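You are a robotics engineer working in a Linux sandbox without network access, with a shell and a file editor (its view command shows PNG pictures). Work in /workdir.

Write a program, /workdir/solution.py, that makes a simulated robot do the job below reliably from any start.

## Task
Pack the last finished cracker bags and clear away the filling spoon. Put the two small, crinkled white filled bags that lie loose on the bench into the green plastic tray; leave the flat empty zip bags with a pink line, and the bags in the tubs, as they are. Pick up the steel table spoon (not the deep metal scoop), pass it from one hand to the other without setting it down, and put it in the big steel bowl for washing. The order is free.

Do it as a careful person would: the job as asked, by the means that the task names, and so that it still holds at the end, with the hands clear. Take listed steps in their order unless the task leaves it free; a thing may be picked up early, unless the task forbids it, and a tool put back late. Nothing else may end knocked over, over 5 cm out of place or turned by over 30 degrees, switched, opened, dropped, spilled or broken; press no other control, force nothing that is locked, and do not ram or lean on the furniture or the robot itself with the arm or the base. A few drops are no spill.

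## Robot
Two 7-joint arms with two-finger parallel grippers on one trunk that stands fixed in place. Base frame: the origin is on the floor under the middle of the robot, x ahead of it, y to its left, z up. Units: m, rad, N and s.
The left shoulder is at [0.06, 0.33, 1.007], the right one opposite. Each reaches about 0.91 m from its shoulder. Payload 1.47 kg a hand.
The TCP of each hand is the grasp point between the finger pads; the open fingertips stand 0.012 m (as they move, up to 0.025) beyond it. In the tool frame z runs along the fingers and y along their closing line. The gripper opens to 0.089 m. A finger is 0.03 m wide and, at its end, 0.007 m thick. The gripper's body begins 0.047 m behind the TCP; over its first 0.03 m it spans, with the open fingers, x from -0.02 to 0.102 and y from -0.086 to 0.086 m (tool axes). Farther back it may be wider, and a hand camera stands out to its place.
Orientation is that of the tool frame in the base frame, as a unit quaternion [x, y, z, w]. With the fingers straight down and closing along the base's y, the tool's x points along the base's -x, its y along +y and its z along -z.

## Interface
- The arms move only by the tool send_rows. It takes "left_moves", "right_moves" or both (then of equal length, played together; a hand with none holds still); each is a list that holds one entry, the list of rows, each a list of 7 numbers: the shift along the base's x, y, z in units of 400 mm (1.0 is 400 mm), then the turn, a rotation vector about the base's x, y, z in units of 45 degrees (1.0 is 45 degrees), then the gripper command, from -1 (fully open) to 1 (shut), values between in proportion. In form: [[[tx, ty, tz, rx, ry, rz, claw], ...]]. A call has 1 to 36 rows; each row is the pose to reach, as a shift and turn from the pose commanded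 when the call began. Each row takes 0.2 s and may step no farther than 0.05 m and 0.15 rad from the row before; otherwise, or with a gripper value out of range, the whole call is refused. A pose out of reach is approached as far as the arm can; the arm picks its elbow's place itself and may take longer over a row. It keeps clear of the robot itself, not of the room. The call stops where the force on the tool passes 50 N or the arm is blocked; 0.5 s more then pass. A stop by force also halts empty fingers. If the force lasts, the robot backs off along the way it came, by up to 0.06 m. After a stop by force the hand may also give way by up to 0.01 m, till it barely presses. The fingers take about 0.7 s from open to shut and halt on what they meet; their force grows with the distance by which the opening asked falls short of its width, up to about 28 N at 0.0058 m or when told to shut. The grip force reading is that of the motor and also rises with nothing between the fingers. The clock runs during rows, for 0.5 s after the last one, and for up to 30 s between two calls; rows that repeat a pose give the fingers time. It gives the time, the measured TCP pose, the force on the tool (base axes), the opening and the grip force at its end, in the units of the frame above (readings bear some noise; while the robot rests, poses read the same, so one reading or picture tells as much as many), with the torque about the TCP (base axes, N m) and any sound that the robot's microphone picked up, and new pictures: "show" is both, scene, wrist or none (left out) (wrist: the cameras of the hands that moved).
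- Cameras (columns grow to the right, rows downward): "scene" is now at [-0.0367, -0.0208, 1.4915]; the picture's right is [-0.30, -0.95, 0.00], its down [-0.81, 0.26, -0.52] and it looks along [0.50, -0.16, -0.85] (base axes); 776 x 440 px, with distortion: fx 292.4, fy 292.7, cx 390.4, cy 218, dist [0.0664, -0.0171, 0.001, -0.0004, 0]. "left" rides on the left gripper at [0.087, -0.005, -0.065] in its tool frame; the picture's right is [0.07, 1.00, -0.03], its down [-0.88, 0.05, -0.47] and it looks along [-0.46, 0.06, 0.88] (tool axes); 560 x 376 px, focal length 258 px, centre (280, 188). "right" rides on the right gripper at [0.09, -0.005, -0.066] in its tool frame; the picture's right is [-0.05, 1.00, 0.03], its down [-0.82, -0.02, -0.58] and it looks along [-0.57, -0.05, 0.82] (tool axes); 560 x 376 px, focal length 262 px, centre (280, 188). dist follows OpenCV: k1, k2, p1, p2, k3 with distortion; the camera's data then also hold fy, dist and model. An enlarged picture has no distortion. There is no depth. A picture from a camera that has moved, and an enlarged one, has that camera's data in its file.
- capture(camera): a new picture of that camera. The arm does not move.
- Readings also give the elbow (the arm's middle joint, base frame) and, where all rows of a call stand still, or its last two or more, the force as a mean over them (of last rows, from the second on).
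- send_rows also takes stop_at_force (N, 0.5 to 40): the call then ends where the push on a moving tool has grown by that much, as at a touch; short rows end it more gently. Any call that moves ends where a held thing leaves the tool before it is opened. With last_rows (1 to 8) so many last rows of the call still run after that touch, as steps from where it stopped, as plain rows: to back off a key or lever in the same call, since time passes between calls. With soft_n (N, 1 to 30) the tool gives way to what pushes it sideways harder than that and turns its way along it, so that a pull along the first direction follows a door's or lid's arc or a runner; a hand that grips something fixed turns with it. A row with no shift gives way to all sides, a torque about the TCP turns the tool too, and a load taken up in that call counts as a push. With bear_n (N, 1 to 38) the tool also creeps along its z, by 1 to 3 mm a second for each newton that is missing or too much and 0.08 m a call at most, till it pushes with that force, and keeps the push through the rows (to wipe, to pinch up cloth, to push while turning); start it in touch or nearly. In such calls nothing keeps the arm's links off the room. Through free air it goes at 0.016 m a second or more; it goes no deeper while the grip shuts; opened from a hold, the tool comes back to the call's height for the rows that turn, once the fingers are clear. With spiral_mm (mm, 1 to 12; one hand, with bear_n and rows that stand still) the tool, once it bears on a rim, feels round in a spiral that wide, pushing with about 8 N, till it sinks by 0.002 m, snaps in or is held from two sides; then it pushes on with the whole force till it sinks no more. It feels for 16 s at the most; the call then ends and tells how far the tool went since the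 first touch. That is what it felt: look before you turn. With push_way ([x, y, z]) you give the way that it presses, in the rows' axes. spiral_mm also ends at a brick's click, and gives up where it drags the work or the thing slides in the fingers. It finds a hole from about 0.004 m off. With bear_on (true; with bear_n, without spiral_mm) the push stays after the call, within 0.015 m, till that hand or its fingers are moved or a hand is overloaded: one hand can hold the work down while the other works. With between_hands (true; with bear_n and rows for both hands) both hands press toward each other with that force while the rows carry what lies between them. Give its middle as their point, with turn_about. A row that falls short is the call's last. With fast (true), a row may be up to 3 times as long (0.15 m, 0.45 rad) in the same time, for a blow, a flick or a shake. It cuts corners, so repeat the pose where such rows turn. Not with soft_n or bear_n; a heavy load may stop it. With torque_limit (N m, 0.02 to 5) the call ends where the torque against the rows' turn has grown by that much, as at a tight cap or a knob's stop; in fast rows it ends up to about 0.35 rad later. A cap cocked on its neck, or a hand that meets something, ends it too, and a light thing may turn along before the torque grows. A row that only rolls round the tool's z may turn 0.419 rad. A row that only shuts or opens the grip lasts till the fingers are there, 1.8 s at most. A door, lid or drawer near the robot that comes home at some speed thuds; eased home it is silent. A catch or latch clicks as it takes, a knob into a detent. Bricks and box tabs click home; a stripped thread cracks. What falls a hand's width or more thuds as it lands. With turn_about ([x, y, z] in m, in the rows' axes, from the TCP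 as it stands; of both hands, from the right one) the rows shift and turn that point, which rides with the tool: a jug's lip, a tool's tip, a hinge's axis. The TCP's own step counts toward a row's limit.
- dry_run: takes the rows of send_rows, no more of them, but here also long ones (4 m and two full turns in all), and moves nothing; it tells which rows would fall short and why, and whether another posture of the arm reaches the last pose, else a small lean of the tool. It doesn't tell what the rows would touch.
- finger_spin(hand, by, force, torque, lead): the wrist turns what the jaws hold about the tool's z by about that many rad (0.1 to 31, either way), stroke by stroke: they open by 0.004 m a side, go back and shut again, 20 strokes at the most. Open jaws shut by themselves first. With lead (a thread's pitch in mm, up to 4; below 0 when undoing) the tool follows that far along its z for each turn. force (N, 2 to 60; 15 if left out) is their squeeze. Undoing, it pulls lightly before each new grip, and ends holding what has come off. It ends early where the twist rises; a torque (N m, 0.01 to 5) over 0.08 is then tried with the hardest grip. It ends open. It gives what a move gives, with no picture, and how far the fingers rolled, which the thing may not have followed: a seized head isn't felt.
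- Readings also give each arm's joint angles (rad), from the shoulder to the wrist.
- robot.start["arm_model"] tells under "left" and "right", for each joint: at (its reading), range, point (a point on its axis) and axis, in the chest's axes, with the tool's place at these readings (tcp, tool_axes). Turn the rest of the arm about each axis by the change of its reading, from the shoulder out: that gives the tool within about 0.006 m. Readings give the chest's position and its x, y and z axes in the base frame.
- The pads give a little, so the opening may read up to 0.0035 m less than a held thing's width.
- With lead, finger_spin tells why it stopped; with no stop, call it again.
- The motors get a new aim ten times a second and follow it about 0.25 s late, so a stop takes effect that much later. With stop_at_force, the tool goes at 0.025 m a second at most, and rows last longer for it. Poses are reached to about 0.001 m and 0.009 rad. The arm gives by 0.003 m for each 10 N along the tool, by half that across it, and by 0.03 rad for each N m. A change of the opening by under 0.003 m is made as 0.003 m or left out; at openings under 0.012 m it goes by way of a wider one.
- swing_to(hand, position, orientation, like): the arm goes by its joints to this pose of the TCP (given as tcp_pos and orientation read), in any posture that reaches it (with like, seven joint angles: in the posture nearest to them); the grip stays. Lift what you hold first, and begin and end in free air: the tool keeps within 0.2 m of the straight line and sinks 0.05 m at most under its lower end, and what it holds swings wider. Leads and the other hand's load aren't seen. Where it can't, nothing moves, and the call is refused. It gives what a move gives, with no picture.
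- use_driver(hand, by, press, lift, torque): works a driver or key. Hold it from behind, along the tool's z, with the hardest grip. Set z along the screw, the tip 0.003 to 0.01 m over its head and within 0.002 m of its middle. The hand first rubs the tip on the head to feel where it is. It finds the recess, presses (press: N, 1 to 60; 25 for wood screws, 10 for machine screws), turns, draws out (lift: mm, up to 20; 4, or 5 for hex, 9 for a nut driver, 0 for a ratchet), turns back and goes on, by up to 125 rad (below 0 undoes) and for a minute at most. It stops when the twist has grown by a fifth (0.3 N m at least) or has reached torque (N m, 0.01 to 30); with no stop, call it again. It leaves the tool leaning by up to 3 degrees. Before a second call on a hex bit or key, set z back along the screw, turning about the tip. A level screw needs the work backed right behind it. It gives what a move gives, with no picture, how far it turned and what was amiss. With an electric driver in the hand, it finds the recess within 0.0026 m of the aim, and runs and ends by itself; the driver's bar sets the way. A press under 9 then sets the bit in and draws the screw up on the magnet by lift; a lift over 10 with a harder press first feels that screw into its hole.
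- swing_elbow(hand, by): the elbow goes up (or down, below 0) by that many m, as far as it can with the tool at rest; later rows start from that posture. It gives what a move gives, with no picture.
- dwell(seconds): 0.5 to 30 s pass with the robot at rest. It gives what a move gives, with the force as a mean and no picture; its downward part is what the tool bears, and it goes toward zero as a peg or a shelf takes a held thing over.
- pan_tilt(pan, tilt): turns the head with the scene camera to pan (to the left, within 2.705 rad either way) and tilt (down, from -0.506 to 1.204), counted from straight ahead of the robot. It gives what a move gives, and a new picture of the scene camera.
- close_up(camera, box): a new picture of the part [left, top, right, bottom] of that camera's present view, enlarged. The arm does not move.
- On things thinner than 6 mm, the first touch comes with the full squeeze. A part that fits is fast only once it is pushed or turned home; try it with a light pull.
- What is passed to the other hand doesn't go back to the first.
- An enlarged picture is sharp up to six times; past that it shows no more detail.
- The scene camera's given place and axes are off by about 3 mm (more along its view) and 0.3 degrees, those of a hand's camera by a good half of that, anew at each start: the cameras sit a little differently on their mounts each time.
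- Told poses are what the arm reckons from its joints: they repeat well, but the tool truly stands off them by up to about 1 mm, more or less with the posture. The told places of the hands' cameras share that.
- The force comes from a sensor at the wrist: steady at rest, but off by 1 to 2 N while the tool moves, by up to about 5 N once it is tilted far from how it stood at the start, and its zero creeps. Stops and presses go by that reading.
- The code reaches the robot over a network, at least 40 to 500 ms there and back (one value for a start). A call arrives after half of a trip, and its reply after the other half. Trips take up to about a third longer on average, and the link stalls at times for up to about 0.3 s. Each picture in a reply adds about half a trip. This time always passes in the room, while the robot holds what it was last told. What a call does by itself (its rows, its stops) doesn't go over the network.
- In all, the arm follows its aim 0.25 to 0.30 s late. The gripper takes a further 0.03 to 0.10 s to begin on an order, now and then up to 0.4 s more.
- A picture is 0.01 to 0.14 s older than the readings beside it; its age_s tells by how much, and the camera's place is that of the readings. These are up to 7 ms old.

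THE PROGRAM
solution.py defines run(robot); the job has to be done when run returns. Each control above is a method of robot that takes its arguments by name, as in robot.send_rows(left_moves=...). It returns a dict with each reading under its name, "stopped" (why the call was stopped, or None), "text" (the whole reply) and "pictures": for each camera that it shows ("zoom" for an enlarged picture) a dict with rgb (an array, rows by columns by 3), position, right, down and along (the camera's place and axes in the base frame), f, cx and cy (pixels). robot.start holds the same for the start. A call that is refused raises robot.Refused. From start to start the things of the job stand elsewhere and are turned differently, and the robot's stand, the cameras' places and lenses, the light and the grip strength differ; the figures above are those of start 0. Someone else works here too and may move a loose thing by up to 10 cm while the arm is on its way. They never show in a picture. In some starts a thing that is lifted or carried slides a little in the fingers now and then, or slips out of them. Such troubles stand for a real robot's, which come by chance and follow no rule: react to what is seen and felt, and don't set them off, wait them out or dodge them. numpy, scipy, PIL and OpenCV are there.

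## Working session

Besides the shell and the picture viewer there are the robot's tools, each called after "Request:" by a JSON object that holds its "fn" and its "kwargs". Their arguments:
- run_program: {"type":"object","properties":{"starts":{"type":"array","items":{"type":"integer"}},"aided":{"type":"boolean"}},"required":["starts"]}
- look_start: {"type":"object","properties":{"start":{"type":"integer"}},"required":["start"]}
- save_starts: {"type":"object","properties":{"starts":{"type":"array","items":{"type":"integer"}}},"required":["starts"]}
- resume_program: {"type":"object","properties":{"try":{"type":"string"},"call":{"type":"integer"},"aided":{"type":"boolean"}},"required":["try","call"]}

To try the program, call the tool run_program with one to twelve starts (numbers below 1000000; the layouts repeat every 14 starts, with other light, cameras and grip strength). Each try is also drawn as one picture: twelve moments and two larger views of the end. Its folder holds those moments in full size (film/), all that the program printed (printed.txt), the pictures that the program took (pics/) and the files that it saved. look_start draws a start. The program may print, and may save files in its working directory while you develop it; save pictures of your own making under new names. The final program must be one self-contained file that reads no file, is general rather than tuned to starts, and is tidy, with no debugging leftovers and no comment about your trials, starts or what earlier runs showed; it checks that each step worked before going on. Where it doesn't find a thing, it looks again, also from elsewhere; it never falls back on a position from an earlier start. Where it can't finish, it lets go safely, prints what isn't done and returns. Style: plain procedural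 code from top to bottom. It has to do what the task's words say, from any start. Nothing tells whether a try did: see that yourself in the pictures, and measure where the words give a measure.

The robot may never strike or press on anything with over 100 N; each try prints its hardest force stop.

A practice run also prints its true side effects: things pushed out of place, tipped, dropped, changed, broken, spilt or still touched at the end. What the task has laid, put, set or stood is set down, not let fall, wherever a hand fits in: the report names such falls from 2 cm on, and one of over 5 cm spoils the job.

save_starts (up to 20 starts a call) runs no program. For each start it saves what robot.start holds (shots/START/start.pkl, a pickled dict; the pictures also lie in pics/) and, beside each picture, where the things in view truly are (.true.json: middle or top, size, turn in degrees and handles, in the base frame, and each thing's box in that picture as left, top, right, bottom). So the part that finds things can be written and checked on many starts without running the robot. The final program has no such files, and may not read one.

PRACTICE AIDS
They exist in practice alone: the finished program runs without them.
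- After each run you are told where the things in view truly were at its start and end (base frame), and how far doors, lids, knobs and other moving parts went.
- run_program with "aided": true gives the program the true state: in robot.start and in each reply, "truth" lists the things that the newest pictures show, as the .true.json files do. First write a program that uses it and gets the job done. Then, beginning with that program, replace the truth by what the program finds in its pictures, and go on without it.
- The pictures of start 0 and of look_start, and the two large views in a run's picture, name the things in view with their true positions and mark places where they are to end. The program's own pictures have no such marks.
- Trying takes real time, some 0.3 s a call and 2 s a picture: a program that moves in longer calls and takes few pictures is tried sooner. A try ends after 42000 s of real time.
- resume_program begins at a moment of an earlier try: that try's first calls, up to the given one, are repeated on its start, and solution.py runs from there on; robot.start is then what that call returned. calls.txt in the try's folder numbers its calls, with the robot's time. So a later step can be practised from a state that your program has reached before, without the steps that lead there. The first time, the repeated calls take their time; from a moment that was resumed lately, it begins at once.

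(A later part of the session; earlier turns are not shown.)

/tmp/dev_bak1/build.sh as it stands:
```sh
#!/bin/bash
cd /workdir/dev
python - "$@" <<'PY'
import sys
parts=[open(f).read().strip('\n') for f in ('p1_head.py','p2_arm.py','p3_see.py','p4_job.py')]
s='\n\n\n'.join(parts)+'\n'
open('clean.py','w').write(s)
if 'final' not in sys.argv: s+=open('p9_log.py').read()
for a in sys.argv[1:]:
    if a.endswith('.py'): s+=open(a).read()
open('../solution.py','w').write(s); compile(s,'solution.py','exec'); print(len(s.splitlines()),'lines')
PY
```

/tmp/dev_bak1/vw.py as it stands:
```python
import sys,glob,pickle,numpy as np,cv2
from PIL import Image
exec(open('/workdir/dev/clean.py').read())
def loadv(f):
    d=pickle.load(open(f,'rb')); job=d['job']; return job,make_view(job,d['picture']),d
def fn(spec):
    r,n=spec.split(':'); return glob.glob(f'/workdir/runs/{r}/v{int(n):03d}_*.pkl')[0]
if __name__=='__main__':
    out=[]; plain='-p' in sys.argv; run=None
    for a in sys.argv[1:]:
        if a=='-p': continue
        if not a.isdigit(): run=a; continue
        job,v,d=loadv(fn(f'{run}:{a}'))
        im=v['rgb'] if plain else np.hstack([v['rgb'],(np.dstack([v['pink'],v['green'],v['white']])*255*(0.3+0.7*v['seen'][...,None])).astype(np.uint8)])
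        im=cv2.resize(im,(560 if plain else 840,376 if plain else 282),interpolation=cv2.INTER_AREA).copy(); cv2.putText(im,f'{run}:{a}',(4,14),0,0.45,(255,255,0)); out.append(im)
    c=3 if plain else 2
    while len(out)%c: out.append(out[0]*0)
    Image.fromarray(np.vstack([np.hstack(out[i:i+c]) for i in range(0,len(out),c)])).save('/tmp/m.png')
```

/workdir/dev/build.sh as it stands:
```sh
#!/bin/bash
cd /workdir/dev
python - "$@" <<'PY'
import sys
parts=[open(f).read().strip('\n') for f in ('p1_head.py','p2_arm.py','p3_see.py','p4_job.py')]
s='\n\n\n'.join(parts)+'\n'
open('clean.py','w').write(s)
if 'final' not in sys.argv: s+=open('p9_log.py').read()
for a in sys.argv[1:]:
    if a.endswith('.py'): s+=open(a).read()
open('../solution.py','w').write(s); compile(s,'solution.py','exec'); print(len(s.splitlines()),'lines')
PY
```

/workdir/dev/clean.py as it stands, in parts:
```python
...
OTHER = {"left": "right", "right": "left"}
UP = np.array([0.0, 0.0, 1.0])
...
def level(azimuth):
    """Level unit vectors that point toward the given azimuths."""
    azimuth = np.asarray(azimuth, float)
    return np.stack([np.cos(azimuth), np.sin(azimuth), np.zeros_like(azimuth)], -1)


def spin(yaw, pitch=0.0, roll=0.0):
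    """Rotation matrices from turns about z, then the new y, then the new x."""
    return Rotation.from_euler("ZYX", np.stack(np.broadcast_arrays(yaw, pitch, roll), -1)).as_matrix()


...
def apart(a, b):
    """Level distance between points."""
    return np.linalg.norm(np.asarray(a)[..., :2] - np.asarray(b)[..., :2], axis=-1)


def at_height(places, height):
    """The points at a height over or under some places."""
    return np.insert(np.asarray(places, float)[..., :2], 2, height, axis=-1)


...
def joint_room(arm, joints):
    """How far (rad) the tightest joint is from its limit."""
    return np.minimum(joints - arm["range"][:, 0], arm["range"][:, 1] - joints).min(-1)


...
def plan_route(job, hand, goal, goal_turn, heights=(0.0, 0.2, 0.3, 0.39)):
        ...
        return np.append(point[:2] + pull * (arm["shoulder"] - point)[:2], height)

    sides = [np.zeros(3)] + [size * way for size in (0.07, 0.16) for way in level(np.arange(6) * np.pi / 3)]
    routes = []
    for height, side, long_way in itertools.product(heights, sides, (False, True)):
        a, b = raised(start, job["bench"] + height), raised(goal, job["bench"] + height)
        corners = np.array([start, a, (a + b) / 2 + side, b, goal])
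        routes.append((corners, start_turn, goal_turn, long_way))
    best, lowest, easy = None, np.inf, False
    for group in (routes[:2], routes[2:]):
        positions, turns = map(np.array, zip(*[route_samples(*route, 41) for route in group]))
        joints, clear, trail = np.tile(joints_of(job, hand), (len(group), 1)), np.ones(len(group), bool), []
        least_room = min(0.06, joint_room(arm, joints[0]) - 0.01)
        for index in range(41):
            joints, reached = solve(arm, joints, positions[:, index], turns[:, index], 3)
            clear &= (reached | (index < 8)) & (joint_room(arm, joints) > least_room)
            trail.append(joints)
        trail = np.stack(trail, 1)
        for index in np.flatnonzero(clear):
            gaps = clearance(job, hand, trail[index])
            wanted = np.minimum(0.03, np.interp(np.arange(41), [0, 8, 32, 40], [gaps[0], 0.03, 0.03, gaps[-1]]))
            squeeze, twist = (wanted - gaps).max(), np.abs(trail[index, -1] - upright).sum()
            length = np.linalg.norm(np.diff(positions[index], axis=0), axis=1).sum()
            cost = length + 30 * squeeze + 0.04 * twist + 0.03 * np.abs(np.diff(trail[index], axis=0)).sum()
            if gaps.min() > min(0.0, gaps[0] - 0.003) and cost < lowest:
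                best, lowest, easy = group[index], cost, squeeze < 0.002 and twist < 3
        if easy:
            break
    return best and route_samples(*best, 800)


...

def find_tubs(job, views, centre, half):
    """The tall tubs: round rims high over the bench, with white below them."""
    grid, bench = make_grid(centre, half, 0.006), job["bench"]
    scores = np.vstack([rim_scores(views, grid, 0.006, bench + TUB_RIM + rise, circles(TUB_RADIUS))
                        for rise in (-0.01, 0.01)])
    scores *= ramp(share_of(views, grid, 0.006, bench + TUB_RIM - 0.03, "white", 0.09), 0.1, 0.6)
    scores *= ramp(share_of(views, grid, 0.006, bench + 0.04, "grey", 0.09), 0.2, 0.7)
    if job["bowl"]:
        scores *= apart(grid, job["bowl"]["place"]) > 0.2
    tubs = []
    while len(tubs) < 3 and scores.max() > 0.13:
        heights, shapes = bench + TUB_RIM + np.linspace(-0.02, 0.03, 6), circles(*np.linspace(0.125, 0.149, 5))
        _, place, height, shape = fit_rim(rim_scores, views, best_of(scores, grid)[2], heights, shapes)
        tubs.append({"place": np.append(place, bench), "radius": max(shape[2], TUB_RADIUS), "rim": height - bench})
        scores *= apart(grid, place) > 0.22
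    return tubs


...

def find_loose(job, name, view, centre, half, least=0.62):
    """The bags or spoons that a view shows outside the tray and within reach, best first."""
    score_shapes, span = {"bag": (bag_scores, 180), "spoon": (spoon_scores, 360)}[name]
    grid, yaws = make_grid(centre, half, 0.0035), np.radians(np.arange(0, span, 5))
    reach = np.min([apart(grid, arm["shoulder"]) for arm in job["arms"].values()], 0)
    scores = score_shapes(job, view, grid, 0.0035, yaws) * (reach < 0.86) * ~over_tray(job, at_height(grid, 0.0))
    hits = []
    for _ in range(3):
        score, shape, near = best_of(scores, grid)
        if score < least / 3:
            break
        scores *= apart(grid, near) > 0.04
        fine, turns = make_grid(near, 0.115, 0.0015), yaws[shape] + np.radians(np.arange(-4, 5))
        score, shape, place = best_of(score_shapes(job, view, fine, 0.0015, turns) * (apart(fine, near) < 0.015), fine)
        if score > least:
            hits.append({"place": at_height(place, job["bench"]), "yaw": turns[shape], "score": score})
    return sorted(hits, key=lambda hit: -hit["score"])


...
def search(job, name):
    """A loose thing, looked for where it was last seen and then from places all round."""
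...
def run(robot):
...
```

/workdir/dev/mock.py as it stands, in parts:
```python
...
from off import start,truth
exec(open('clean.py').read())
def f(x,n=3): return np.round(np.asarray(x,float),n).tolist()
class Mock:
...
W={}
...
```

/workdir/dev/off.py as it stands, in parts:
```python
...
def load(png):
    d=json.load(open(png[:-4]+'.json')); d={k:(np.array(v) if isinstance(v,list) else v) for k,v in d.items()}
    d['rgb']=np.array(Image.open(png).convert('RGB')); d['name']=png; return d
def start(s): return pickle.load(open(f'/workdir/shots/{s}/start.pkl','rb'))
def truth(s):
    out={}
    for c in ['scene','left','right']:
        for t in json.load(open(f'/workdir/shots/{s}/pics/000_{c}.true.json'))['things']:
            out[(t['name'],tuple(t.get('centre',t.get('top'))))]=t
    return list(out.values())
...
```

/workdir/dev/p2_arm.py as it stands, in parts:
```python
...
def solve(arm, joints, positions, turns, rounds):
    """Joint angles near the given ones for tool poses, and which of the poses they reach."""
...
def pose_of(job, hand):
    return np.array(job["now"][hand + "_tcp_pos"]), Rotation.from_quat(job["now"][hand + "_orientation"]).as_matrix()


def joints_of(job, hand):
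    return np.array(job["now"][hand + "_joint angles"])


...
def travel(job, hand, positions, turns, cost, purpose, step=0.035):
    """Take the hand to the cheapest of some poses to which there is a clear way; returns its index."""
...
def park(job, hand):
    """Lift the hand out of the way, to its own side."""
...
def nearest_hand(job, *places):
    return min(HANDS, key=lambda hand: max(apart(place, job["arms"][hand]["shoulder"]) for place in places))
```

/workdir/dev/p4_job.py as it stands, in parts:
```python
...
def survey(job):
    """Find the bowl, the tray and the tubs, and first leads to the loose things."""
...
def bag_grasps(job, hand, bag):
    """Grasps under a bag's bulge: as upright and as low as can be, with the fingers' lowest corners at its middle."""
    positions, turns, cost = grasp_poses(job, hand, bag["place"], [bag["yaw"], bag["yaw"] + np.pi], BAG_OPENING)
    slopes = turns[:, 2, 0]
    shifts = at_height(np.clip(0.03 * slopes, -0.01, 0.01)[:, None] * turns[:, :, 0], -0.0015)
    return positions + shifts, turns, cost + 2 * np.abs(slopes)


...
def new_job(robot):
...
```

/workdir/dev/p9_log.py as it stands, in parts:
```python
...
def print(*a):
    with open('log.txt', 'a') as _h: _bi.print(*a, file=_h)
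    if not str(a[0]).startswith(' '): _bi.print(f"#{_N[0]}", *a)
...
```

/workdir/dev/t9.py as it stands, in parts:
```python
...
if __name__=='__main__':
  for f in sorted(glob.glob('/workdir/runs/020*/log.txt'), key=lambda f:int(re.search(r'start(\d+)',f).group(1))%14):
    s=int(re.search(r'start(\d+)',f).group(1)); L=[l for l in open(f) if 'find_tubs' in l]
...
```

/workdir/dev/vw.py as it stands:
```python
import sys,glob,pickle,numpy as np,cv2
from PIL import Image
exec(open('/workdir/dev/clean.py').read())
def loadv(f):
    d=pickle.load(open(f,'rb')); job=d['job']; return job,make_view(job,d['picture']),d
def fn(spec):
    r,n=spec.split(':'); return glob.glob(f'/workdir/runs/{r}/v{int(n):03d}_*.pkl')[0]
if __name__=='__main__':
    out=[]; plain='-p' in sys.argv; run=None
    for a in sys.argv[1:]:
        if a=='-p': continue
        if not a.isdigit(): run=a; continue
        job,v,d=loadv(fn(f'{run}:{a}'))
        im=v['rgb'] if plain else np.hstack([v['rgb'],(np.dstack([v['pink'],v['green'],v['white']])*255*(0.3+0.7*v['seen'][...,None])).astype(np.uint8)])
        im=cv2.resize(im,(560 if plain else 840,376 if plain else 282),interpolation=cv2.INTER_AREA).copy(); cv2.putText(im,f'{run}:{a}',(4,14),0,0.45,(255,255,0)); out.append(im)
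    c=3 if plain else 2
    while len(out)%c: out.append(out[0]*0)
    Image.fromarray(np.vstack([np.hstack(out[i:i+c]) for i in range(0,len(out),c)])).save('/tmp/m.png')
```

```bash
cd /workdir/dev && cat > x_twist.py <<'E'


_REC = []
_follow = follow
def follow(job, hand, route, step=0.035):
    q0 = joints_of(job, hand)
    try: _follow(job, hand, route, step)
    finally:
        _REC.append((hand, q0, route[0][::8].astype(np.float32), route[1][::8].astype(np.float32), route[0][-1], route[1][-1], step, joints_of(job, hand), pose_of(job, hand)))
        _pk.dump((job['arms'], _REC), open('rec.pkl', 'wb'))
def _run(robot):
    job = new_job(robot); survey(job)
    rng = np.random.default_rng(int(abs(job['now']['right_tcp_pos'][0]) * 1e5))
    leads = np.array(job['leads']['bag'][:2] + job['leads']['spoon'][:1])
    for k in range(30):
        place = leads[rng.integers(len(leads))] + at_height(rng.uniform(-0.07, 0.07, 2), 0.0)
        hand = nearest_hand(job, place, job['tray']['place'])
        try:
            park(job, OTHER[hand]); park(job, hand)
            positions, turns, cost = bag_grasps(job, hand, {'place': place, 'yaw': rng.uniform(0, np.pi)})
            i = travel(job, hand, positions + 0.14 * UP, turns, cost, 'to the bag')
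            if i != cost.argmin(): print('rank', int((cost < cost[i]).sum()))
        except Failed as e: print('fail', e)
E
./build.sh x_twist.py
```

```text
1533 lines
```

Request:
{"fn": "run_program", "kwargs": {"starts": [13,1,3,10], "aided": true}}

```text
start 13: the program ran to its end; ended at 353 s after 71 calls; force stops 0; side effects: none; picture: runs/039_start13/film.png
truly, at the start (base frame, m): fresh cracker bag middle [0.656, 0.099, 0.723], turned -76.0 degrees; green tray top [0.928, -0.372, 0.717], turned 142.0 degrees; fresh cracker bag middle [0.719, 0.001, 0.723], turned 43.0 degrees; spoon middle [0.51, 0.068, 0.722], turned -46.0 degrees
truly, at the end (base frame, m): fresh cracker bag middle [0.656, 0.099, 0.723], turned -76.0 degrees; fresh cracker bag middle [0.719, 0.001, 0.723], turned 43.0 degrees; spoon middle [0.51, 0.068, 0.722], turned -46.0 degrees; mixing bowl top [0.801, 0.298, 0.717], turned 35.0 degrees; mixed cracker bag middle [0.854, 0.045, 0.866], turned -87.0 degrees; mixed cracker bag middle [0.868, 0.12, 0.879], turned -124.0 degrees; mixed cracker bag middle [0.866, 0.102, 0.814], turned -131.0 degrees; mixed cracker bag middle [0.861, 0.031, 0.816], turned -71.0 degrees; mixed cracker bag middle [0.89, 0.06, 0.911], turned 107.0 degrees; mixed cracker bag middle [0.89, -0.01, 0.893], turned 13.0 degrees; mixed cracker bag middle [0.913, 0.083, 0.901], turned -138.0 degrees; mixed cracker bag middle [0.872, 0.062, 0.747], turned 13.0 degrees; mixed cracker bag middle [0.914, 0.123, 0.853], turned -126.0 degrees; empty zip bag middle [0.799, -0.054, 0.714], its own corners [[0.837, -0.012, 0.715], [0.776, -0.002, 0.714], [0.761, -0.093, 0.713], [0.822, -0.103, 0.713]], 100% lying open; empty zip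 bag middle [0.799, -0.063, 0.717], its own corners [[0.839, -0.023, 0.716], [0.778, -0.01, 0.716], [0.76, -0.1, 0.716], [0.821, -0.113, 0.717]], 100% lying open; mixed cracker bag middle [0.899, -0.029, 0.854], turned 151.0 degrees
#25 fail the right hand has no clear way to the bag
#29 fail the right hand has no clear way to the bag
#33 rank 2
#36 rank 1
#39 rank 1
#46 rank 5
#47 fail the right hand has no clear way to the bag
#48 rank 10
#62 fail the right hand has no clear way to the bag
#71 cpu 35.9

start 1: the program ran to its end; ended at 377 s after 75 calls; force stops 0; side effects: none; picture: runs/039_start1/film.png
truly, at the start (base frame, m): fresh cracker bag middle [0.568, 0.039, 0.726], turned 59.0 degrees; green tray top [0.89, -0.469, 0.72], turned -36.0 degrees; fresh cracker bag middle [0.615, -0.069, 0.726], turned 119.0 degrees; spoon middle [0.43, -0.023, 0.725], turned 146.0 degrees; mixing bowl top [0.718, 0.225, 0.72], turned -59.0 degrees; mixed cracker bag middle [0.809, -0.082, 0.896], turned 14.0 degrees; mixed cracker bag middle [0.773, -0.027, 0.869], turned -87.0 degrees
truly, at the end (base frame, m): fresh cracker bag middle [0.568, 0.039, 0.726], turned 59.0 degrees; fresh cracker bag middle [0.615, -0.069, 0.726], turned 119.0 degrees; spoon middle [0.43, -0.023, 0.725], turned 146.0 degrees; mixing bowl top [0.718, 0.225, 0.72], turned -59.0 degrees; mixed cracker bag middle [0.786, 0.048, 0.882], turned -123.0 degrees; mixed cracker bag middle [0.784, 0.03, 0.817], turned -130.0 degrees; mixed cracker bag middle [0.773, -0.027, 0.869], turned -87.0 degrees; steel mixing bowl middle [0.718, 0.225, 0.778], turned -59.0 degrees; mixed cracker bag middle [0.78, -0.041, 0.819], turned -71.0 degrees; mixed cracker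 bag middle [0.832, 0.052, 0.856], turned -125.0 degrees; mixed cracker bag middle [0.808, -0.012, 0.914], turned 108.0 degrees; mixed cracker bag middle [0.831, 0.011, 0.904], turned -137.0 degrees; mixed cracker bag middle [0.837, 0.081, 0.847], turned -170.0 degrees; mixed cracker bag middle [0.79, -0.011, 0.75], turned 14.0 degrees; mixed cracker bag middle [0.812, 0.06, 0.766], turned -144.0 degrees; mixed cracker bag middle [0.848, 0.08, 0.904], turned -157.0 degrees
#11 rank 9
#54 rank 6
#75 cpu 36.5

start 3: the program ran to its end; ended at 295 s after 76 calls; force stops 0; side effects: none; picture: runs/039_start3/film.png
truly, at the start (base frame, m): fresh cracker bag middle [0.364, -0.172, 0.737], turned 52.0 degrees; green tray top [0.933, -0.309, 0.731], turned -177.0 degrees; fresh cracker bag middle [0.483, -0.198, 0.737], turned 85.0 degrees; spoon middle [0.352, -0.273, 0.736], turned 9.0 degrees; mixing bowl top [0.347, 0.083, 0.731], turned 99.0 degrees; mixed cracker bag middle [0.536, 0.056, 0.915], turned -115.0 degrees; mixed cracker bag middle [0.511, -0.009, 0.893], turned -81.0 degrees; mixed cracker bag middle [0.568, -0.038, 0.924], turned 150.0 degrees; mixed cracker bag middle [0.569, -0.006, 0.915], turned -95.0 degrees; mixed cracker bag middle [0.578, 0.051, 0.921], turned -176.0 degrees; mixed cracker bag middle [0.543, 0.024, 0.867], turned -83.0 degrees; mixed cracker bag middle [0.579, -0.001, 0.896], turned 148.0 degrees; mixed cracker bag middle [0.527, 0.05, 0.858], turned -128.0 degrees; mixed cracker bag middle [0.552, -0.074, 0.88], turned -45.0 degrees; mixed cracker bag middle [0.618, -0.031, 0.914], turned -1.0 degrees; mixed cracker bag middle [0.598, -0.026, 0.875], turned -117.0 degrees
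truly, at the end (base frame, m): fresh cracker bag middle [0.364, -0.172, 0.737], turned 52.0 degrees; fresh cracker bag middle [0.483, -0.198, 0.737], turned 85.0 degrees; spoon middle [0.352, -0.273, 0.736], turned 9.0 degrees; mixing bowl top [0.347, 0.083, 0.731], turned 99.0 degrees; mixed cracker bag middle [0.552, -0.074, 0.88], turned -45.0 degrees; mixed cracker bag middle [0.511, -0.009, 0.893], turned -81.0 degrees; mixed cracker bag middle [0.522, -0.023, 0.828], turned -88.0 degrees; mixed cracker bag middle [0.566, -0.079, 0.829], turned -28.0 degrees; mixed cracker bag middle [0.568, -0.038, 0.924], turned 150.0 degrees; mixed cracker bag middle [0.569, -0.006, 0.915], turned -95.0 degrees; mixed cracker bag middle [0.616, -0.09, 0.907], turned 56.0 degrees; mixed cracker bag middle [0.543, 0.024, 0.867], turned -83.0 degrees; mixed cracker bag middle [0.554, -0.049, 0.761], turned 56.0 degrees; mixed cracker bag middle [0.527, 0.05, 0.858], turned -128.0 degrees; mixed cracker bag middle [0.579, -0.001, 0.896], turned 148.0 degrees; mixed cracker bag middle [0.522, 0.017, 0.777], turned -102.0 degrees
#11 rank 6
#76 cpu 34.8

start 10: the program ran to its end; ended at 32 s after 8 calls; force stops 0; side effects: none; picture: runs/039_start10/film.png
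truly, at the start (base frame, m): fresh cracker bag middle [0.228, 0.648, 0.739], turned 93.0 degrees; green tray top [0.581, 0.376, 0.733], turned -41.0 degrees; fresh cracker bag middle [0.368, 0.693, 0.739], turned 72.0 degrees; spoon middle [0.178, 0.83, 0.738], turned 47.0 degrees
truly, at the end (base frame, m): green tray top [0.581, 0.376, 0.733], turned -41.0 degrees; fresh cracker bag middle [0.368, 0.693, 0.739], turned 72.0 degrees; spoon middle [0.178, 0.83, 0.738], turned 47.0 degrees; mixing bowl top [0.436, 0.981, 0.733], turned -26.0 degrees; mixed cracker bag middle [0.574, 0.847, 0.918], turned -151.0 degrees; mixed cracker bag middle [0.516, 0.808, 0.895], turned -117.0 degrees; mixed cracker bag middle [0.605, 0.818, 0.923], turned 148.0 degrees; steel mixing bowl middle [0.436, 0.981, 0.792], turned -26.0 degrees; mixed cracker bag middle [0.563, 0.847, 0.86], turned -164.0 degrees; mixed cracker bag middle [0.564, 0.777, 0.917], turned -131.0 degrees; mixed cracker bag middle [0.544, 0.751, 0.927], turned 114.0 degrees; mixed cracker bag middle [0.654, 0.835, 0.896], turned 152.0 degrees; mixed cracker bag middle [0.516, 0.791, 0.83], turned -124.0 degrees; mixed cracker bag middle [0.633, 0.843, 0.836], turned 177.0 degrees; mixed cracker bag middle [0.511, 0.732, 0.882], turned -81.0 degrees; mixed cracker bag middle [0.655, 0.781, 0.9], turned -23.0 degrees
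#8 CRASH ValueError('high <= 0')
#8 cpu 26.5
```

```bash
cd /workdir/dev && export OMP_NUM_THREADS=1 OPENBLAS_NUM_THREADS=1 && cat > t34.py <<'E'
from vw import *
np.set_printoptions(precision=1,suppress=True,linewidth=200)
D=[]
for r in sorted(glob.glob('../runs/039_*/rec.pkl')):
    arms,rec=pickle.load(open(r,'rb'))
    for hand,q0,P,T,p1,t1,step,q1,pose in rec:
        D.append((arms[hand],hand,q0,np.vstack([P,p1]),np.concatenate([T,t1[None]]),q1))
def sim(arm,q0,P,T,n=41):
    q=q0[None]
    for i in np.linspace(0,len(P)-1,n).round().astype(int): q,_=solve(arm,q,P[i][None],T[i][None],3)
    return q[0]
if __name__=='__main__':
    E=[]
    for arm,hand,q0,P,T,q1 in D:
        m=sim(arm,q0,P,T); E.append(abs(m[2]-q1[2]))
        if abs(m[2])>1 or abs(q1[2])>1 or E[-1]>0.4: print(hand[0],q0,'model',m,'real',q1)
    print(len(E),np.percentile(E,[50,75,90,100]).round(2).tolist())
E
python3 t34.py
```

```text
r [ 1.3 -0.3 -0.8  2.  -0.2  1.4 -2.5] model [ 0.9  0.8 -1.2  0.9  0.9  1.1 -0.3] real [ 0.9  0.8 -1.1  0.9  0.9  1.1 -0.3]
r [ 1.5 -0.9 -0.7  2.1 -0.5  1.8 -2.3] model [ 1.1  0.4 -1.3  1.1  0.8  1.5 -0.7] real [ 1.1  0.4 -1.3  1.1  0.8  1.5 -0.7]
191 [0.01, 0.02, 0.03, 0.05]
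```

```bash
cd /workdir/dev && export OMP_NUM_THREADS=1 OPENBLAS_NUM_THREADS=1 && ./build.sh >/dev/null && cp clean.py /tmp/clean_keep.py && python3 - <<'E'
s=open('clean.py').read()
s=s.replace("        if easy:\n            break\n","        if easy:\n            break\n    print('   route',goal.round(3),'clear',int(clear.sum()),sorted(C)[:4],sorted(C,key=lambda c:c[2])[:3])\n")
s=s.replace("    best, lowest, easy = None, np.inf, False\n","    best, lowest, easy = None, np.inf, False; C=[]\n")
s=s.replace("            if gaps.min() > min(0.0, gaps[0] - 0.003) and","            C.append(tuple(round(float(x),3) for x in (cost,squeeze,twist,gaps.min(),gaps.argmin())))\n            if gaps.min() > min(0.0, gaps[0] - 0.003) and")
open('clean.py','w').write(s)
E
python mock.py -v 13 2>&1 | cut -c1-330 | grep -n "route \[0.7[01]\|to the bag" | head -16; cp /tmp/clean_keep.py clean.py
```

```text
22:      right to the bag [0.657, 0.099, 0.881] z [0.3, 0.1, -1.0] q [0.7, 0.9, -0.0, 1.1, -0.1, 0.9, 0.5] rank 0 gap [0.064]
24:      right to the bag [0.657, 0.099, 0.801] z [0.3, 0.1, -1.0] q [0.7, 1.0, -0.0, 1.2, -0.1, 0.8, 0.5] rank 0 gap [0.057]
42:   route [0.716 0.004 0.882] clear 3 [(2.159, 0.022, 8.594, 0.008, 18.0), (2.172, 0.023, 8.588, 0.007, 18.0), (2.203, 0.022, 8.599, 0.008, 18.0)] [(2.172, 0.023, 8.588, 0.007, 18.0), (2.159, 0.022, 8.594, 0.008, 18.0), (2.203, 0.022, 8.599, 0.008, 18.0)]
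43:  TWIST right to the bag [-2.9, -2.3, 2.4, 0.0, 0.7, -0.0, -0.2]
44:      right to the bag [0.716, 0.004, 0.882] z [0.3, -0.4, -0.9] q [-2.2, -1.2, 2.3, 0.7, 0.3, 1.3, 1.3] rank 2 gap [0.022]
46:   route [0.716 0.004 0.882] clear 29 [(0.737, 0.0, 8.592, 0.022, 0.0), (0.838, 0.0, 8.592, 0.022, 0.0), (0.898, 0.0, 8.592, 0.022, 0.0), (0.901, 0.0, 8.592, 0.022, 0.0)] [(1.377, 0.0, 8.586, 0.022, 0.0), (1.203, 0.0, 8.59, 0.022, 0.0), (1.342, 0.0, 8.59, 0.022, 0.0)]
47:  TWIST right to the bag [-2.9, -2.3, 2.4, 0.0, 0.7, -0.0, -0.2]
48:      right to the bag [0.716, 0.004, 0.882] z [0.3, -0.4, -0.9] q [-2.2, -1.2, 2.3, 0.7, 0.3, 1.3, 1.3] rank 1 gap [0.022]
50:   route [0.716 0.004 0.882] clear 29 [(0.737, 0.0, 8.592, 0.022, 0.0), (0.838, 0.0, 8.592, 0.022, 0.0), (0.898, 0.0, 8.592, 0.022, 0.0), (0.901, 0.0, 8.592, 0.022, 0.0)] [(1.377, 0.0, 8.586, 0.022, 0.0), (1.203, 0.0, 8.59, 0.022, 0.0), (1.342, 0.0, 8.59, 0.022, 0.0)]
51:  TWIST right to the bag [-2.9, -2.3, 2.4, 0.0, 0.7, -0.0, -0.2]
52:      right to the bag [0.716, 0.004, 0.882] z [0.3, -0.4, -0.9] q [-2.2, -1.2, 2.3, 0.7, 0.3, 1.3, 1.3] rank 1 gap [0.022]
54:   route [0.716 0.004 0.882] clear 29 [(0.737, 0.0, 8.592, 0.022, 0.0), (0.838, 0.0, 8.592, 0.022, 0.0), (0.898, 0.0, 8.592, 0.022, 0.0), (0.901, 0.0, 8.592, 0.022, 0.0)] [(1.376, 0.0, 8.586, 0.022, 0.0), (1.202, 0.0, 8.59, 0.022, 0.0), (1.342, 0.0, 8.59, 0.022, 0.0)]
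55:  TWIST right to the bag [-2.9, -2.3, 2.4, 0.0, 0.7, -0.0, -0.2]
56:      right to the bag [0.716, 0.004, 0.882] z [0.3, -0.4, -0.9] q [-2.2, -1.2, 2.3, 0.7, 0.3, 1.3, 1.3] rank 1 gap [0.022]
58:   route [0.716 0.004 0.882] clear 29 [(0.737, 0.0, 8.592, 0.022, 0.0), (0.838, 0.0, 8.592, 0.022, 0.0), (0.898, 0.0, 8.592, 0.022, 0.0), (0.901, 0.0, 8.592, 0.022, 0.0)] [(1.376, 0.0, 8.586, 0.022, 0.0), (1.202, 0.0, 8.59, 0.022, 0.0), (1.342, 0.0, 8.59, 0.022, 0.0)]
59:  TWIST right to the bag [-2.9, -2.3, 2.4, 0.0, 0.7, -0.0, -0.2]
```

```bash
cd /workdir/dev && export OMP_NUM_THREADS=1 OPENBLAS_NUM_THREADS=1 && python3 - <<'E'
s=open('clean.py').read()
s=s.replace("        trail = np.stack(trail, 1)\n","        trail = np.stack(trail, 1)\n        if abs(goal[0]-0.716)<0.01 and start[2]>1.1:\n            for k in range(0,min(len(group),26),2): print('   R',goal.round(3),'long',group[k][3],'first miss',[i for i in range(41) if not RR[i][k]][:20],'room',joint_room(arm,trail[k]).min().round(2),trail[k,-1].round(1))\n")
s=s.replace("        for index in range(41):\n","        RR=[]\n        for index in range(41):\n").replace("            trail.append(joints)\n","            trail.append(joints); RR.append(reached)\n")
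open('clean.py','w').write(s)
E
python mock.py -v 13 2>&1 | cut -c1-230 | grep  "  R " | head -42; cp /tmp/clean_keep.py clean.py; sed -n 84,110p mock.py; cat off.py
```

```text
   R [0.725 0.305 1.062] long False first miss [] room 1.17 [-0.3  0.3  0.4  1.6 -0.2  0.7  0.2]
   R [0.72  0.    0.882] long False first miss [34, 35, 36, 37, 38, 39, 40] room -1.43 [ 0.5  1.2  0.3  0.5 -0.6  1.4  4.5]
   R [0.72  0.    0.882] long False first miss [34, 35, 36, 37, 38, 39, 40] room -1.4 [ 0.5  1.2  0.2  0.5 -0.4  1.4  4.5]
   R [0.72  0.    0.882] long False first miss [34, 35, 36, 37, 38, 39, 40] room -1.42 [ 0.5  1.2  0.3  0.5 -0.5  1.4  4.5]
   R [0.72  0.    0.882] long False first miss [34, 35, 36, 37, 38, 39, 40] room -1.45 [ 0.4  1.2  0.4  0.4 -0.7  1.5  4.5]
   R [0.72  0.    0.882] long False first miss [34, 35, 36, 37, 38, 39, 40] room -1.47 [ 0.4  1.2  0.5  0.4 -0.7  1.5  4.5]
   R [0.72  0.    0.882] long False first miss [34, 35, 36, 37, 38, 39, 40] room -1.45 [ 0.5  1.2  0.4  0.4 -0.6  1.4  4.5]
   R [0.72  0.    0.882] long False first miss [34, 35, 36, 37, 38, 39, 40] room -1.41 [ 0.5  1.2  0.2  0.5 -0.5  1.4  4.5]
   R [0.72  0.    0.882] long False first miss [34, 35, 36, 37, 38, 39, 40] room -1.37 [ 0.5  1.2  0.   0.5 -0.3  1.4  4.4]
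   R [0.72  0.    0.882] long False first miss [34, 35, 36, 37, 38, 39, 40] room -1.41 [ 0.5  1.2  0.2  0.5 -0.5  1.4  4.5]
   R [0.72  0.    0.882] long False first miss [34, 35, 36, 37, 38, 39, 40] room -1.17 [-2.4 -1.3  2.2  0.4  0.6  1.5  4.2]
   R [0.72  0.    0.882] long False first miss [34, 35, 36, 37, 38, 39, 40] room -1.16 [-2.4 -1.3  2.1  0.4  0.7  1.5  4.2]
   R [0.72  0.    0.882] long False first miss [34, 35, 36, 37, 38, 39, 40] room -1.46 [ 0.4  1.2  0.5  0.4 -0.7  1.5  4.5]
   R [0.72  0.    0.882] long False first miss [34, 35, 36, 37, 38, 39, 40] room -1.39 [ 0.5  1.2  0.1  0.5 -0.3  1.4  4.4]
   R [0.72  0.    0.882] long False first miss [40] room -1.71 [ 0.4  1.2  0.6  0.5 -0.8  1.5  4.5]
   R [0.72  0.    0.882] long False first miss [34, 35, 36, 37, 38, 39, 40] room 0.49 [ 0.4  1.2  0.4  0.4 -0.7  1.5  1.3]
   R [0.72  0.    0.882] long False first miss [34, 35, 36, 37, 38, 39, 40] room 0.5 [ 0.5  1.2  0.4  0.4 -0.6  1.4  1.3]
   R [0.72  0.    0.882] long False first miss [34, 35, 36, 37, 38, 39, 40] room 0.49 [ 0.4  1.2  0.5  0.4 -0.7  1.5  1.3]
   R [0.72  0.    0.882] long False first miss [34, 35, 36, 37, 38, 39, 40] room 0.47 [ 0.4  1.2  0.5  0.4 -0.7  1.5  1.4]
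   R [0.72  0.    0.882] long False first miss [34, 35, 36, 37, 38, 39, 40] room 0.47 [ 0.4  1.2  0.5  0.4 -0.7  1.5  1.4]
   R [0.72  0.    0.882] long False first miss [34, 35, 36, 37, 38, 39, 40] room 0.49 [ 0.4  1.2  0.5  0.4 -0.7  1.5  1.3]
   R [0.72  0.    0.882] long False first miss [34, 35, 36, 37, 38, 39, 40] room 0.5 [ 0.5  1.2  0.4  0.4 -0.6  1.4  1.3]
   R [0.72  0.    0.882] long False first miss [34, 35, 36, 37, 38, 39, 40] room 0.51 [ 0.5  1.2  0.3  0.5 -0.6  1.4  1.3]
   R [0.72  0.    0.882] long False first miss [34, 35, 36, 37, 38, 39, 40] room 0.48 [ 0.4  1.2  0.5  0.4 -0.7  1.5  1.4]
   R [0.72  0.    0.882] long False first miss [34, 35, 36, 37, 38, 39, 40] room 0.45 [ 0.4  1.3  0.6  0.4 -0.8  1.5  1.4]
   R [0.72  0.    0.882] long False first miss [34, 35, 36, 37, 38, 39, 40] room 0.44 [ 0.4  1.3  0.6  0.4 -0.9  1.5  1.4]
   R [0.72  0.    0.882] long False first miss [34, 35, 36, 37, 38, 39, 40] room 0.49 [ 0.4  1.2  0.5  0.4 -0.7  1.5  1.3]
   R [0.72  0.    0.882] long False first miss [34, 35, 36, 37, 38, 39, 40] room 0.51 [ 0.5  1.2  0.3  0.5 -0.5  1.4  1.3]
   R [0.72  0.    0.882] long False first miss [40] room 0.53 [ 0.4  1.2  0.5  0.5 -0.7  1.5  1.4]
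   R [0.716 0.004 0.882] long False first miss [34, 35, 36, 37, 38, 39, 40] room 0.69 [ 0.5  1.2  0.5  0.6 -1.   1.4  1.7]
   R [0.716 0.004 0.882] long False first miss [34, 35, 36, 37, 38, 39, 40] room 0.69 [ 0.5  1.1  0.4  0.6 -0.9  1.4  1.6]
   R [0.716 0.004 0.882] long False first miss [34, 35, 36, 37, 38, 39, 40] room 0.69 [ 0.5  1.2  0.5  0.6 -1.   1.4  1.7]
   R [0.716 0.004 0.882] long False first miss [34, 35, 36, 37, 38, 39, 40] room 0.68 [ 0.4  1.2  0.6  0.6 -1.1  1.5  1.7]
   R [0.716 0.004 0.882] long False first miss [34, 35, 36, 37, 38, 39, 40] room 0.68 [ 0.4  1.2  0.6  0.6 -1.1  1.5  1.7]
   R [0.716 0.004 0.882] long False first miss [34, 35, 36, 37, 38, 39, 40] room 0.68 [ 0.5  1.2  0.5  0.6 -1.   1.5  1.7]
   R [0.716 0.004 0.882] long False first miss [34, 35, 36, 37, 38, 39, 40] room 0.69 [ 0.5  1.1  0.4  0.6 -0.9  1.4  1.6]
   R [0.716 0.004 0.882] long False first miss [34, 35, 36, 37, 38, 39, 40] room 0.7 [ 0.5  1.1  0.3  0.6 -0.8  1.4  1.6]
   R [0.716 0.004 0.882] long False first miss [34, 35, 36, 37, 38, 39, 40] room 0.69 [ 0.5  1.2  0.5  0.6 -1.   1.4  1.7]
   R [0.716 0.004 0.882] long False first miss [34, 35, 36, 37, 38, 39, 40] room 0.67 [ 0.4  1.2  0.7  0.6 -1.2  1.5  1.7]
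   R [0.716 0.004 0.882] long False first miss [26, 34, 35, 36, 37, 38, 39, 40] room 0.65 [ 0.4  1.2  0.8  0.6 -1.2  1.5  1.7]
   R [0.716 0.004 0.882] long False first miss [34, 35, 36, 37, 38, 39, 40] room 0.68 [ 0.4  1.2  0.6  0.6 -1.1  1.5  1.7]
   R [0.716 0.004 0.882] long False first miss [34, 35, 36, 37, 38, 39, 40] room 0.7 [ 0.5  1.1  0.3  0.6 -0.8  1.4  1.6]
    if V: print('     ',hand,purpose,f(positions[i]),'z',f(turns[i][:,2],1),'q',f(joints_of(job,hand),1),'rank',int((np.asarray(cost)<cost[i]).sum()),'gap',f(clearance(job,hand,joints_of(job,hand)[None])))
    return i
V='-v' in sys.argv
if V: sys.argv.remove('-v')
_nj=new_job
def new_job(robot): robot.job=_nj(robot); return robot.job
if '-l' in sys.argv:
    sys.argv.remove('-l'); _mv=make_view; exec(open('p9_log.py').read()); make_view=_mv
for s in map(int,sys.argv[1:]):
    st=start(s); T=truth(s); T=T+[t for t in truth(s%14) if t['name']=='spoon']
    tray=[t for t in T if t['name']=='green tray'][0]; b=tray['top'][2]-0.004
    bowl=([t['top'] for t in T if t['name']=='mixing bowl']+[{10:[0.441,0.982,0],13:[0.795,0.297,0]}.get(s%14)])[0]
    yaw=np.radians((tray['yaw']+90)%180-90); tr=np.array(tray['top'][:2]+[b]); F=spin(yaw)
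    W.update(bench=b,bowl=np.array(bowl[:2]+[b]),tray=tr,trayyaw=yaw,white=np.zeros((0,3)),
      tubs=[{'place':tr+F@[-0.235,0.305,0],'radius':0.135,'rim':0.245},{'place':tr+F@[0.11,0.315,0],'radius':0.147,'rim':0.265}],
      bags=[{'place':np.array(t['centre'][:2]+[b]),'yaw':np.radians(t['yaw']+90),'score':1} for t in T if t['name']=='fresh cracker bag'],
      spoon=[{'place':np.array(t['centre'][:2]+[b]),'yaw':np.radians(t['yaw']),'score':1} for t in T if t['name']=='spoon'][0])
    m=Mock(st); t0=time.time(); print('start',s)
    try: run(m)
    except Exception: traceback.print_exc()
    print('  rows',m.rows,'min gap',round(m.mingap,3),m.where,f'{time.time()-t0:.1f}s')
import json,glob,os,pickle,numpy as np,cv2
from PIL import Image
from base import project
def load(png):
    d=json.load(open(png[:-4]+'.json')); d={k:(np.array(v) if isinstance(v,list) else v) for k,v in d.items()}
    d['rgb']=np.array(Image.open(png).convert('RGB')); d['name']=png; return d
def start(s): return pickle.load(open(f'/workdir/shots/{s}/start.pkl','rb'))
def truth(s):
    out={}
    for c in ['scene','left','right']:
        for t in json.load(open(f'/workdir/shots/{s}/pics/000_{c}.true.json'))['things']:
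            out[(t['name'],tuple(t.get('centre',t.get('top'))))]=t
    return list(out.values())
def ortho(pic,z,x0,y0,n,res,img=None):
    X,Y=np.meshgrid(x0+np.arange(n)*res,y0+np.arange(n)*res)
    uv=project(pic,np.stack([X,Y,np.full_like(X,z)],-1)).astype(np.float32)
    return cv2.remap(pic['rgb'] if img is None else img,uv[...,0],uv[...,1],cv2.INTER_LINEAR)
def save(a,f='/tmp/m.png'): Image.fromarray(a).save(f)
```

```bash
cd /workdir/dev && export OMP_NUM_THREADS=1 OPENBLAS_NUM_THREADS=1 && cat > mc.py <<'E'
import sys,os,glob
src=open('mock.py').read().replace("exec(open('clean.py').read())","exec(open(os.environ.get('SRC','clean.py')).read())")
head,tail=src.split("for s in map(int,sys.argv[1:]):\n")
exec(head)
ALL=sorted(int(os.path.basename(d)) for d in glob.glob('../shots/*'))
def find_loose(job,name,*a,**k):
    return [dict(t,place=t['place']+at_height(rng.normal(0,0.0007,2),0.0),yaw=t['yaw']+rng.normal(0,0.015)) for t in (W['bags'][:1] if name=='bag' else [W['spoon']])]
def shake(t,half,turn):
    for _ in range(200):
        p=t['place']+rng.uniform(0.03,0.1)*level(rng.uniform(0,7)); y=t['yaw']+rng.uniform(-turn,turn)
        pts=p+np.array([-half,0,half])[:,None]*level(y); loc=(pts-W['tray'])@spin(W['trayyaw'])
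        if apart(pts,W['bowl']).min()>0.15 and apart(pts,W['tubs'][0]['place']).min()>0.15 and loc[:,0].max()<-0.3 and loc[:,0].min()>-0.68 and loc[:,1].min()>-0.11:
            t.update(place=p,yaw=y); return
for k in map(int,sys.argv[1:]):
    rng=np.random.default_rng(k); s=int(rng.choice([a for a in ALL if a%14==k%14]))
    st=start(s); T=truth(s%14)
    for a in ALL:
        if a%14==k%14: T=T+[t for t in truth(a) if t['name'] not in [u['name'] for u in T]]
    tray=[t for t in T if t['name']=='green tray'][0]; b=tray['top'][2]-0.004
    bowl=([t['top'] for t in T if t['name']=='mixing bowl']+[{10:[0.441,0.982,0],13:[0.795,0.297,0]}.get(s%14)])[0]
    yaw=np.radians((tray['yaw']+90)%180-90); tr=np.array(tray['top'][:2]+[b]); F=spin(yaw); N=lambda sd: at_height(rng.normal(0,sd,2),0.0)
    W.update(bench=b,bowl=np.array(bowl[:2]+[b])+N(0.003),tray=tr+N(0.003),trayyaw=yaw,white=np.zeros((0,3)),
      tubs=[{'place':tr+F@[-0.255,0.31,0]+N(0.008),'radius':0.135,'rim':0.245},{'place':tr+F@[0.11,0.315,0]+N(0.01),'radius':0.147,'rim':0.265}],
      bags=[{'place':np.array(t['centre'][:2]+[b])+N(0.002),'yaw':np.radians(t['yaw']+90),'score':1} for t in T if t['name']=='fresh cracker bag'][::rng.choice([-1,1])],
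      spoon=[{'place':np.array(t['centre'][:2]+[b])+N(0.002),'yaw':np.radians(t['yaw']),'score':1} for t in T if t['name']=='spoon'][0])
    if s%14 in TUBS: W['tubs'][0]['place']=np.array(TUBS[s%14]+[b])+N(0.006)
    u=rng.random(); kind='plain'
    if u<0.45: shake(W['spoon'],0.09,0.45); kind='spoon'
    elif u<0.6: shake(W['spoon'],0.09,3.1); kind='spun'
    elif u<0.7: shake(W['bags'][0],0.04,0.45); kind='bag'
    m=Mock(st); t0=time.time(); print('start',k,'layout',k%14,kind,len(W['bags']),flush=True)
    try: run(m)
    except Exception: traceback.print_exc()
    print('  rows',m.rows,'min gap',round(m.mingap,3),m.where,f'{time.time()-t0:.1f}s',flush=True)
E
python3 - <<'E'
import glob,re,numpy as np,collections
T=collections.defaultdict(list)
for f in glob.glob('../runs/0[23]*/log.txt'):
    s=int(re.search(r'start(\d+)',f).group(1))
    L=[l for l in open(f) if 'find_tubs' in l]
    if L:
        t=eval(L[-1].split('s):')[1])
        if len(t)==2: T[s%14].append(min((x['place'][:2] for x in t),key=lambda p:p[0]))
R={k:np.median(v,0).round(3).tolist() for k,v in sorted(T.items())}
print({k:(len(v),np.std(v,0).round(3).tolist()) for k,v in sorted(T.items())})
s=open('mc.py').read().replace("def find_loose(",f"TUBS={R}\ndef find_loose(",1); open('mc.py','w').write(s)
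E
cat > mcrep.py <<'E'
import sys,re,collections
txt=''.join(open(f).read() for f in sys.argv[1:]); B=re.split(r'(?m)^start ',txt)[1:]; n=0
for b in sorted(B,key=lambda b:(int(b.split()[2]),int(b.split()[0]))):
    ev=collections.Counter(re.sub(r' \[.*','',l.strip()).replace('Trouble: the ','').replace(' hand has no clear way','') for l in b.splitlines() if re.search('TWIST|Trouble|Not done|Error|!!',l))
    if ev: n+=1; print(b.splitlines()[0],dict(ev))
print(len(B),'trials',n,'with events')
E
cp clean.py /tmp/v1.py; (SRC=/tmp/v1.py python mc.py $(seq 0 2 167) > /tmp/mc1a.txt 2>&1 & SRC=/tmp/v1.py python mc.py $(seq 1 2 167) > /tmp/mc1b.txt 2>&1; wait); python mcrep.py /tmp/mc1?.txt | cut -c1-260
```

```text
{0: (3, [0.003, 0.002]), 1: (6, [0.004, 0.003]), 2: (3, [0.001, 0.002]), 3: (12, [0.004, 0.002]), 4: (3, [0.003, 0.001]), 5: (3, [0.002, 0.003]), 6: (5, [0.005, 0.001]), 7: (2, [0.002, 0.003]), 8: (4, [0.008, 0.005]), 9: (7, [0.003, 0.002]), 10: (9, [0.004, 0.003]), 11: (5, [0.002, 0.002]), 12: (2, [0.002, 0.001]), 13: (8, [0.004, 0.002])}
Still running in the background as job /tmp/bash_jobs.1000/37e049c35522 (pid 12770).
```

```bash
tail -n +2 /tmp/bash_jobs.1000/37e049c35522/stdout; cat /tmp/bash_jobs.1000/37e049c35522/stderr
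```

```text
0 layout 0 spun 2 {'TWIST right to the bag': 2, 'TWIST right to a viewpoint': 2, 'TWIST right to the tray': 1}
71 layout 1 plain 2 {'bag does not keep still.': 1}
58 layout 2 plain 2 {'TWIST left to the spoon': 1}
114 layout 2 spoon 2 {'!! unreachable right': 5}
19 layout 5 spoon 2 {'TWIST left to the spoon': 1, 'TWIST left to the bowl': 1, 'TWIST left to its resting place': 1}
75 layout 5 plain 2 {'TWIST left to the spoon': 1, 'TWIST left to the bowl': 1, 'TWIST left to its resting place': 1}
103 layout 5 spoon 2 {'TWIST left to the spoon': 1, 'TWIST left to the bowl': 1, 'TWIST left to its resting place': 1}
104 layout 6 spoon 2 {'TWIST left to the spoon': 1, 'TWIST left to the bowl': 1, 'left to its resting place.': 3, 'Not done: the hands are not both empty and at rest.': 1}
35 layout 7 spun 2 {'TWIST right to the spoon': 2}
9 layout 9 plain 2 {'TWIST right to the bag': 2, 'TWIST right to a viewpoint': 1}
23 layout 9 bag 2 {'TWIST right to the bag': 2}
163 layout 9 plain 2 {'TWIST right to the bag': 2, 'TWIST right to a viewpoint': 1}
25 layout 11 plain 2 {'TWIST right to its resting place': 1, '!! unreachable left': 22, 'TWIST right to the spoon': 1}
137 layout 11 spoon 2 {'TWIST right to its resting place': 1, 'TWIST left to the bag': 2, 'TWIST right to the spoon': 1}
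12 layout 12 plain 2 {'TWIST left to the spoon': 1, 'TWIST left to the bowl': 1, 'TWIST left to its resting place': 1}
54 layout 12 plain 2 {'TWIST left to the spoon': 1, 'TWIST left to the bowl': 1, 'TWIST left to its resting place': 1}
82 layout 12 spoon 2 {'TWIST left to the spoon': 1}
110 layout 12 plain 2 {'TWIST left to the spoon': 1}
152 layout 12 plain 2 {'TWIST left to the spoon': 1}
69 layout 13 bag 2 {'TWIST right to the bag': 2}
168 trials 20 with events
```

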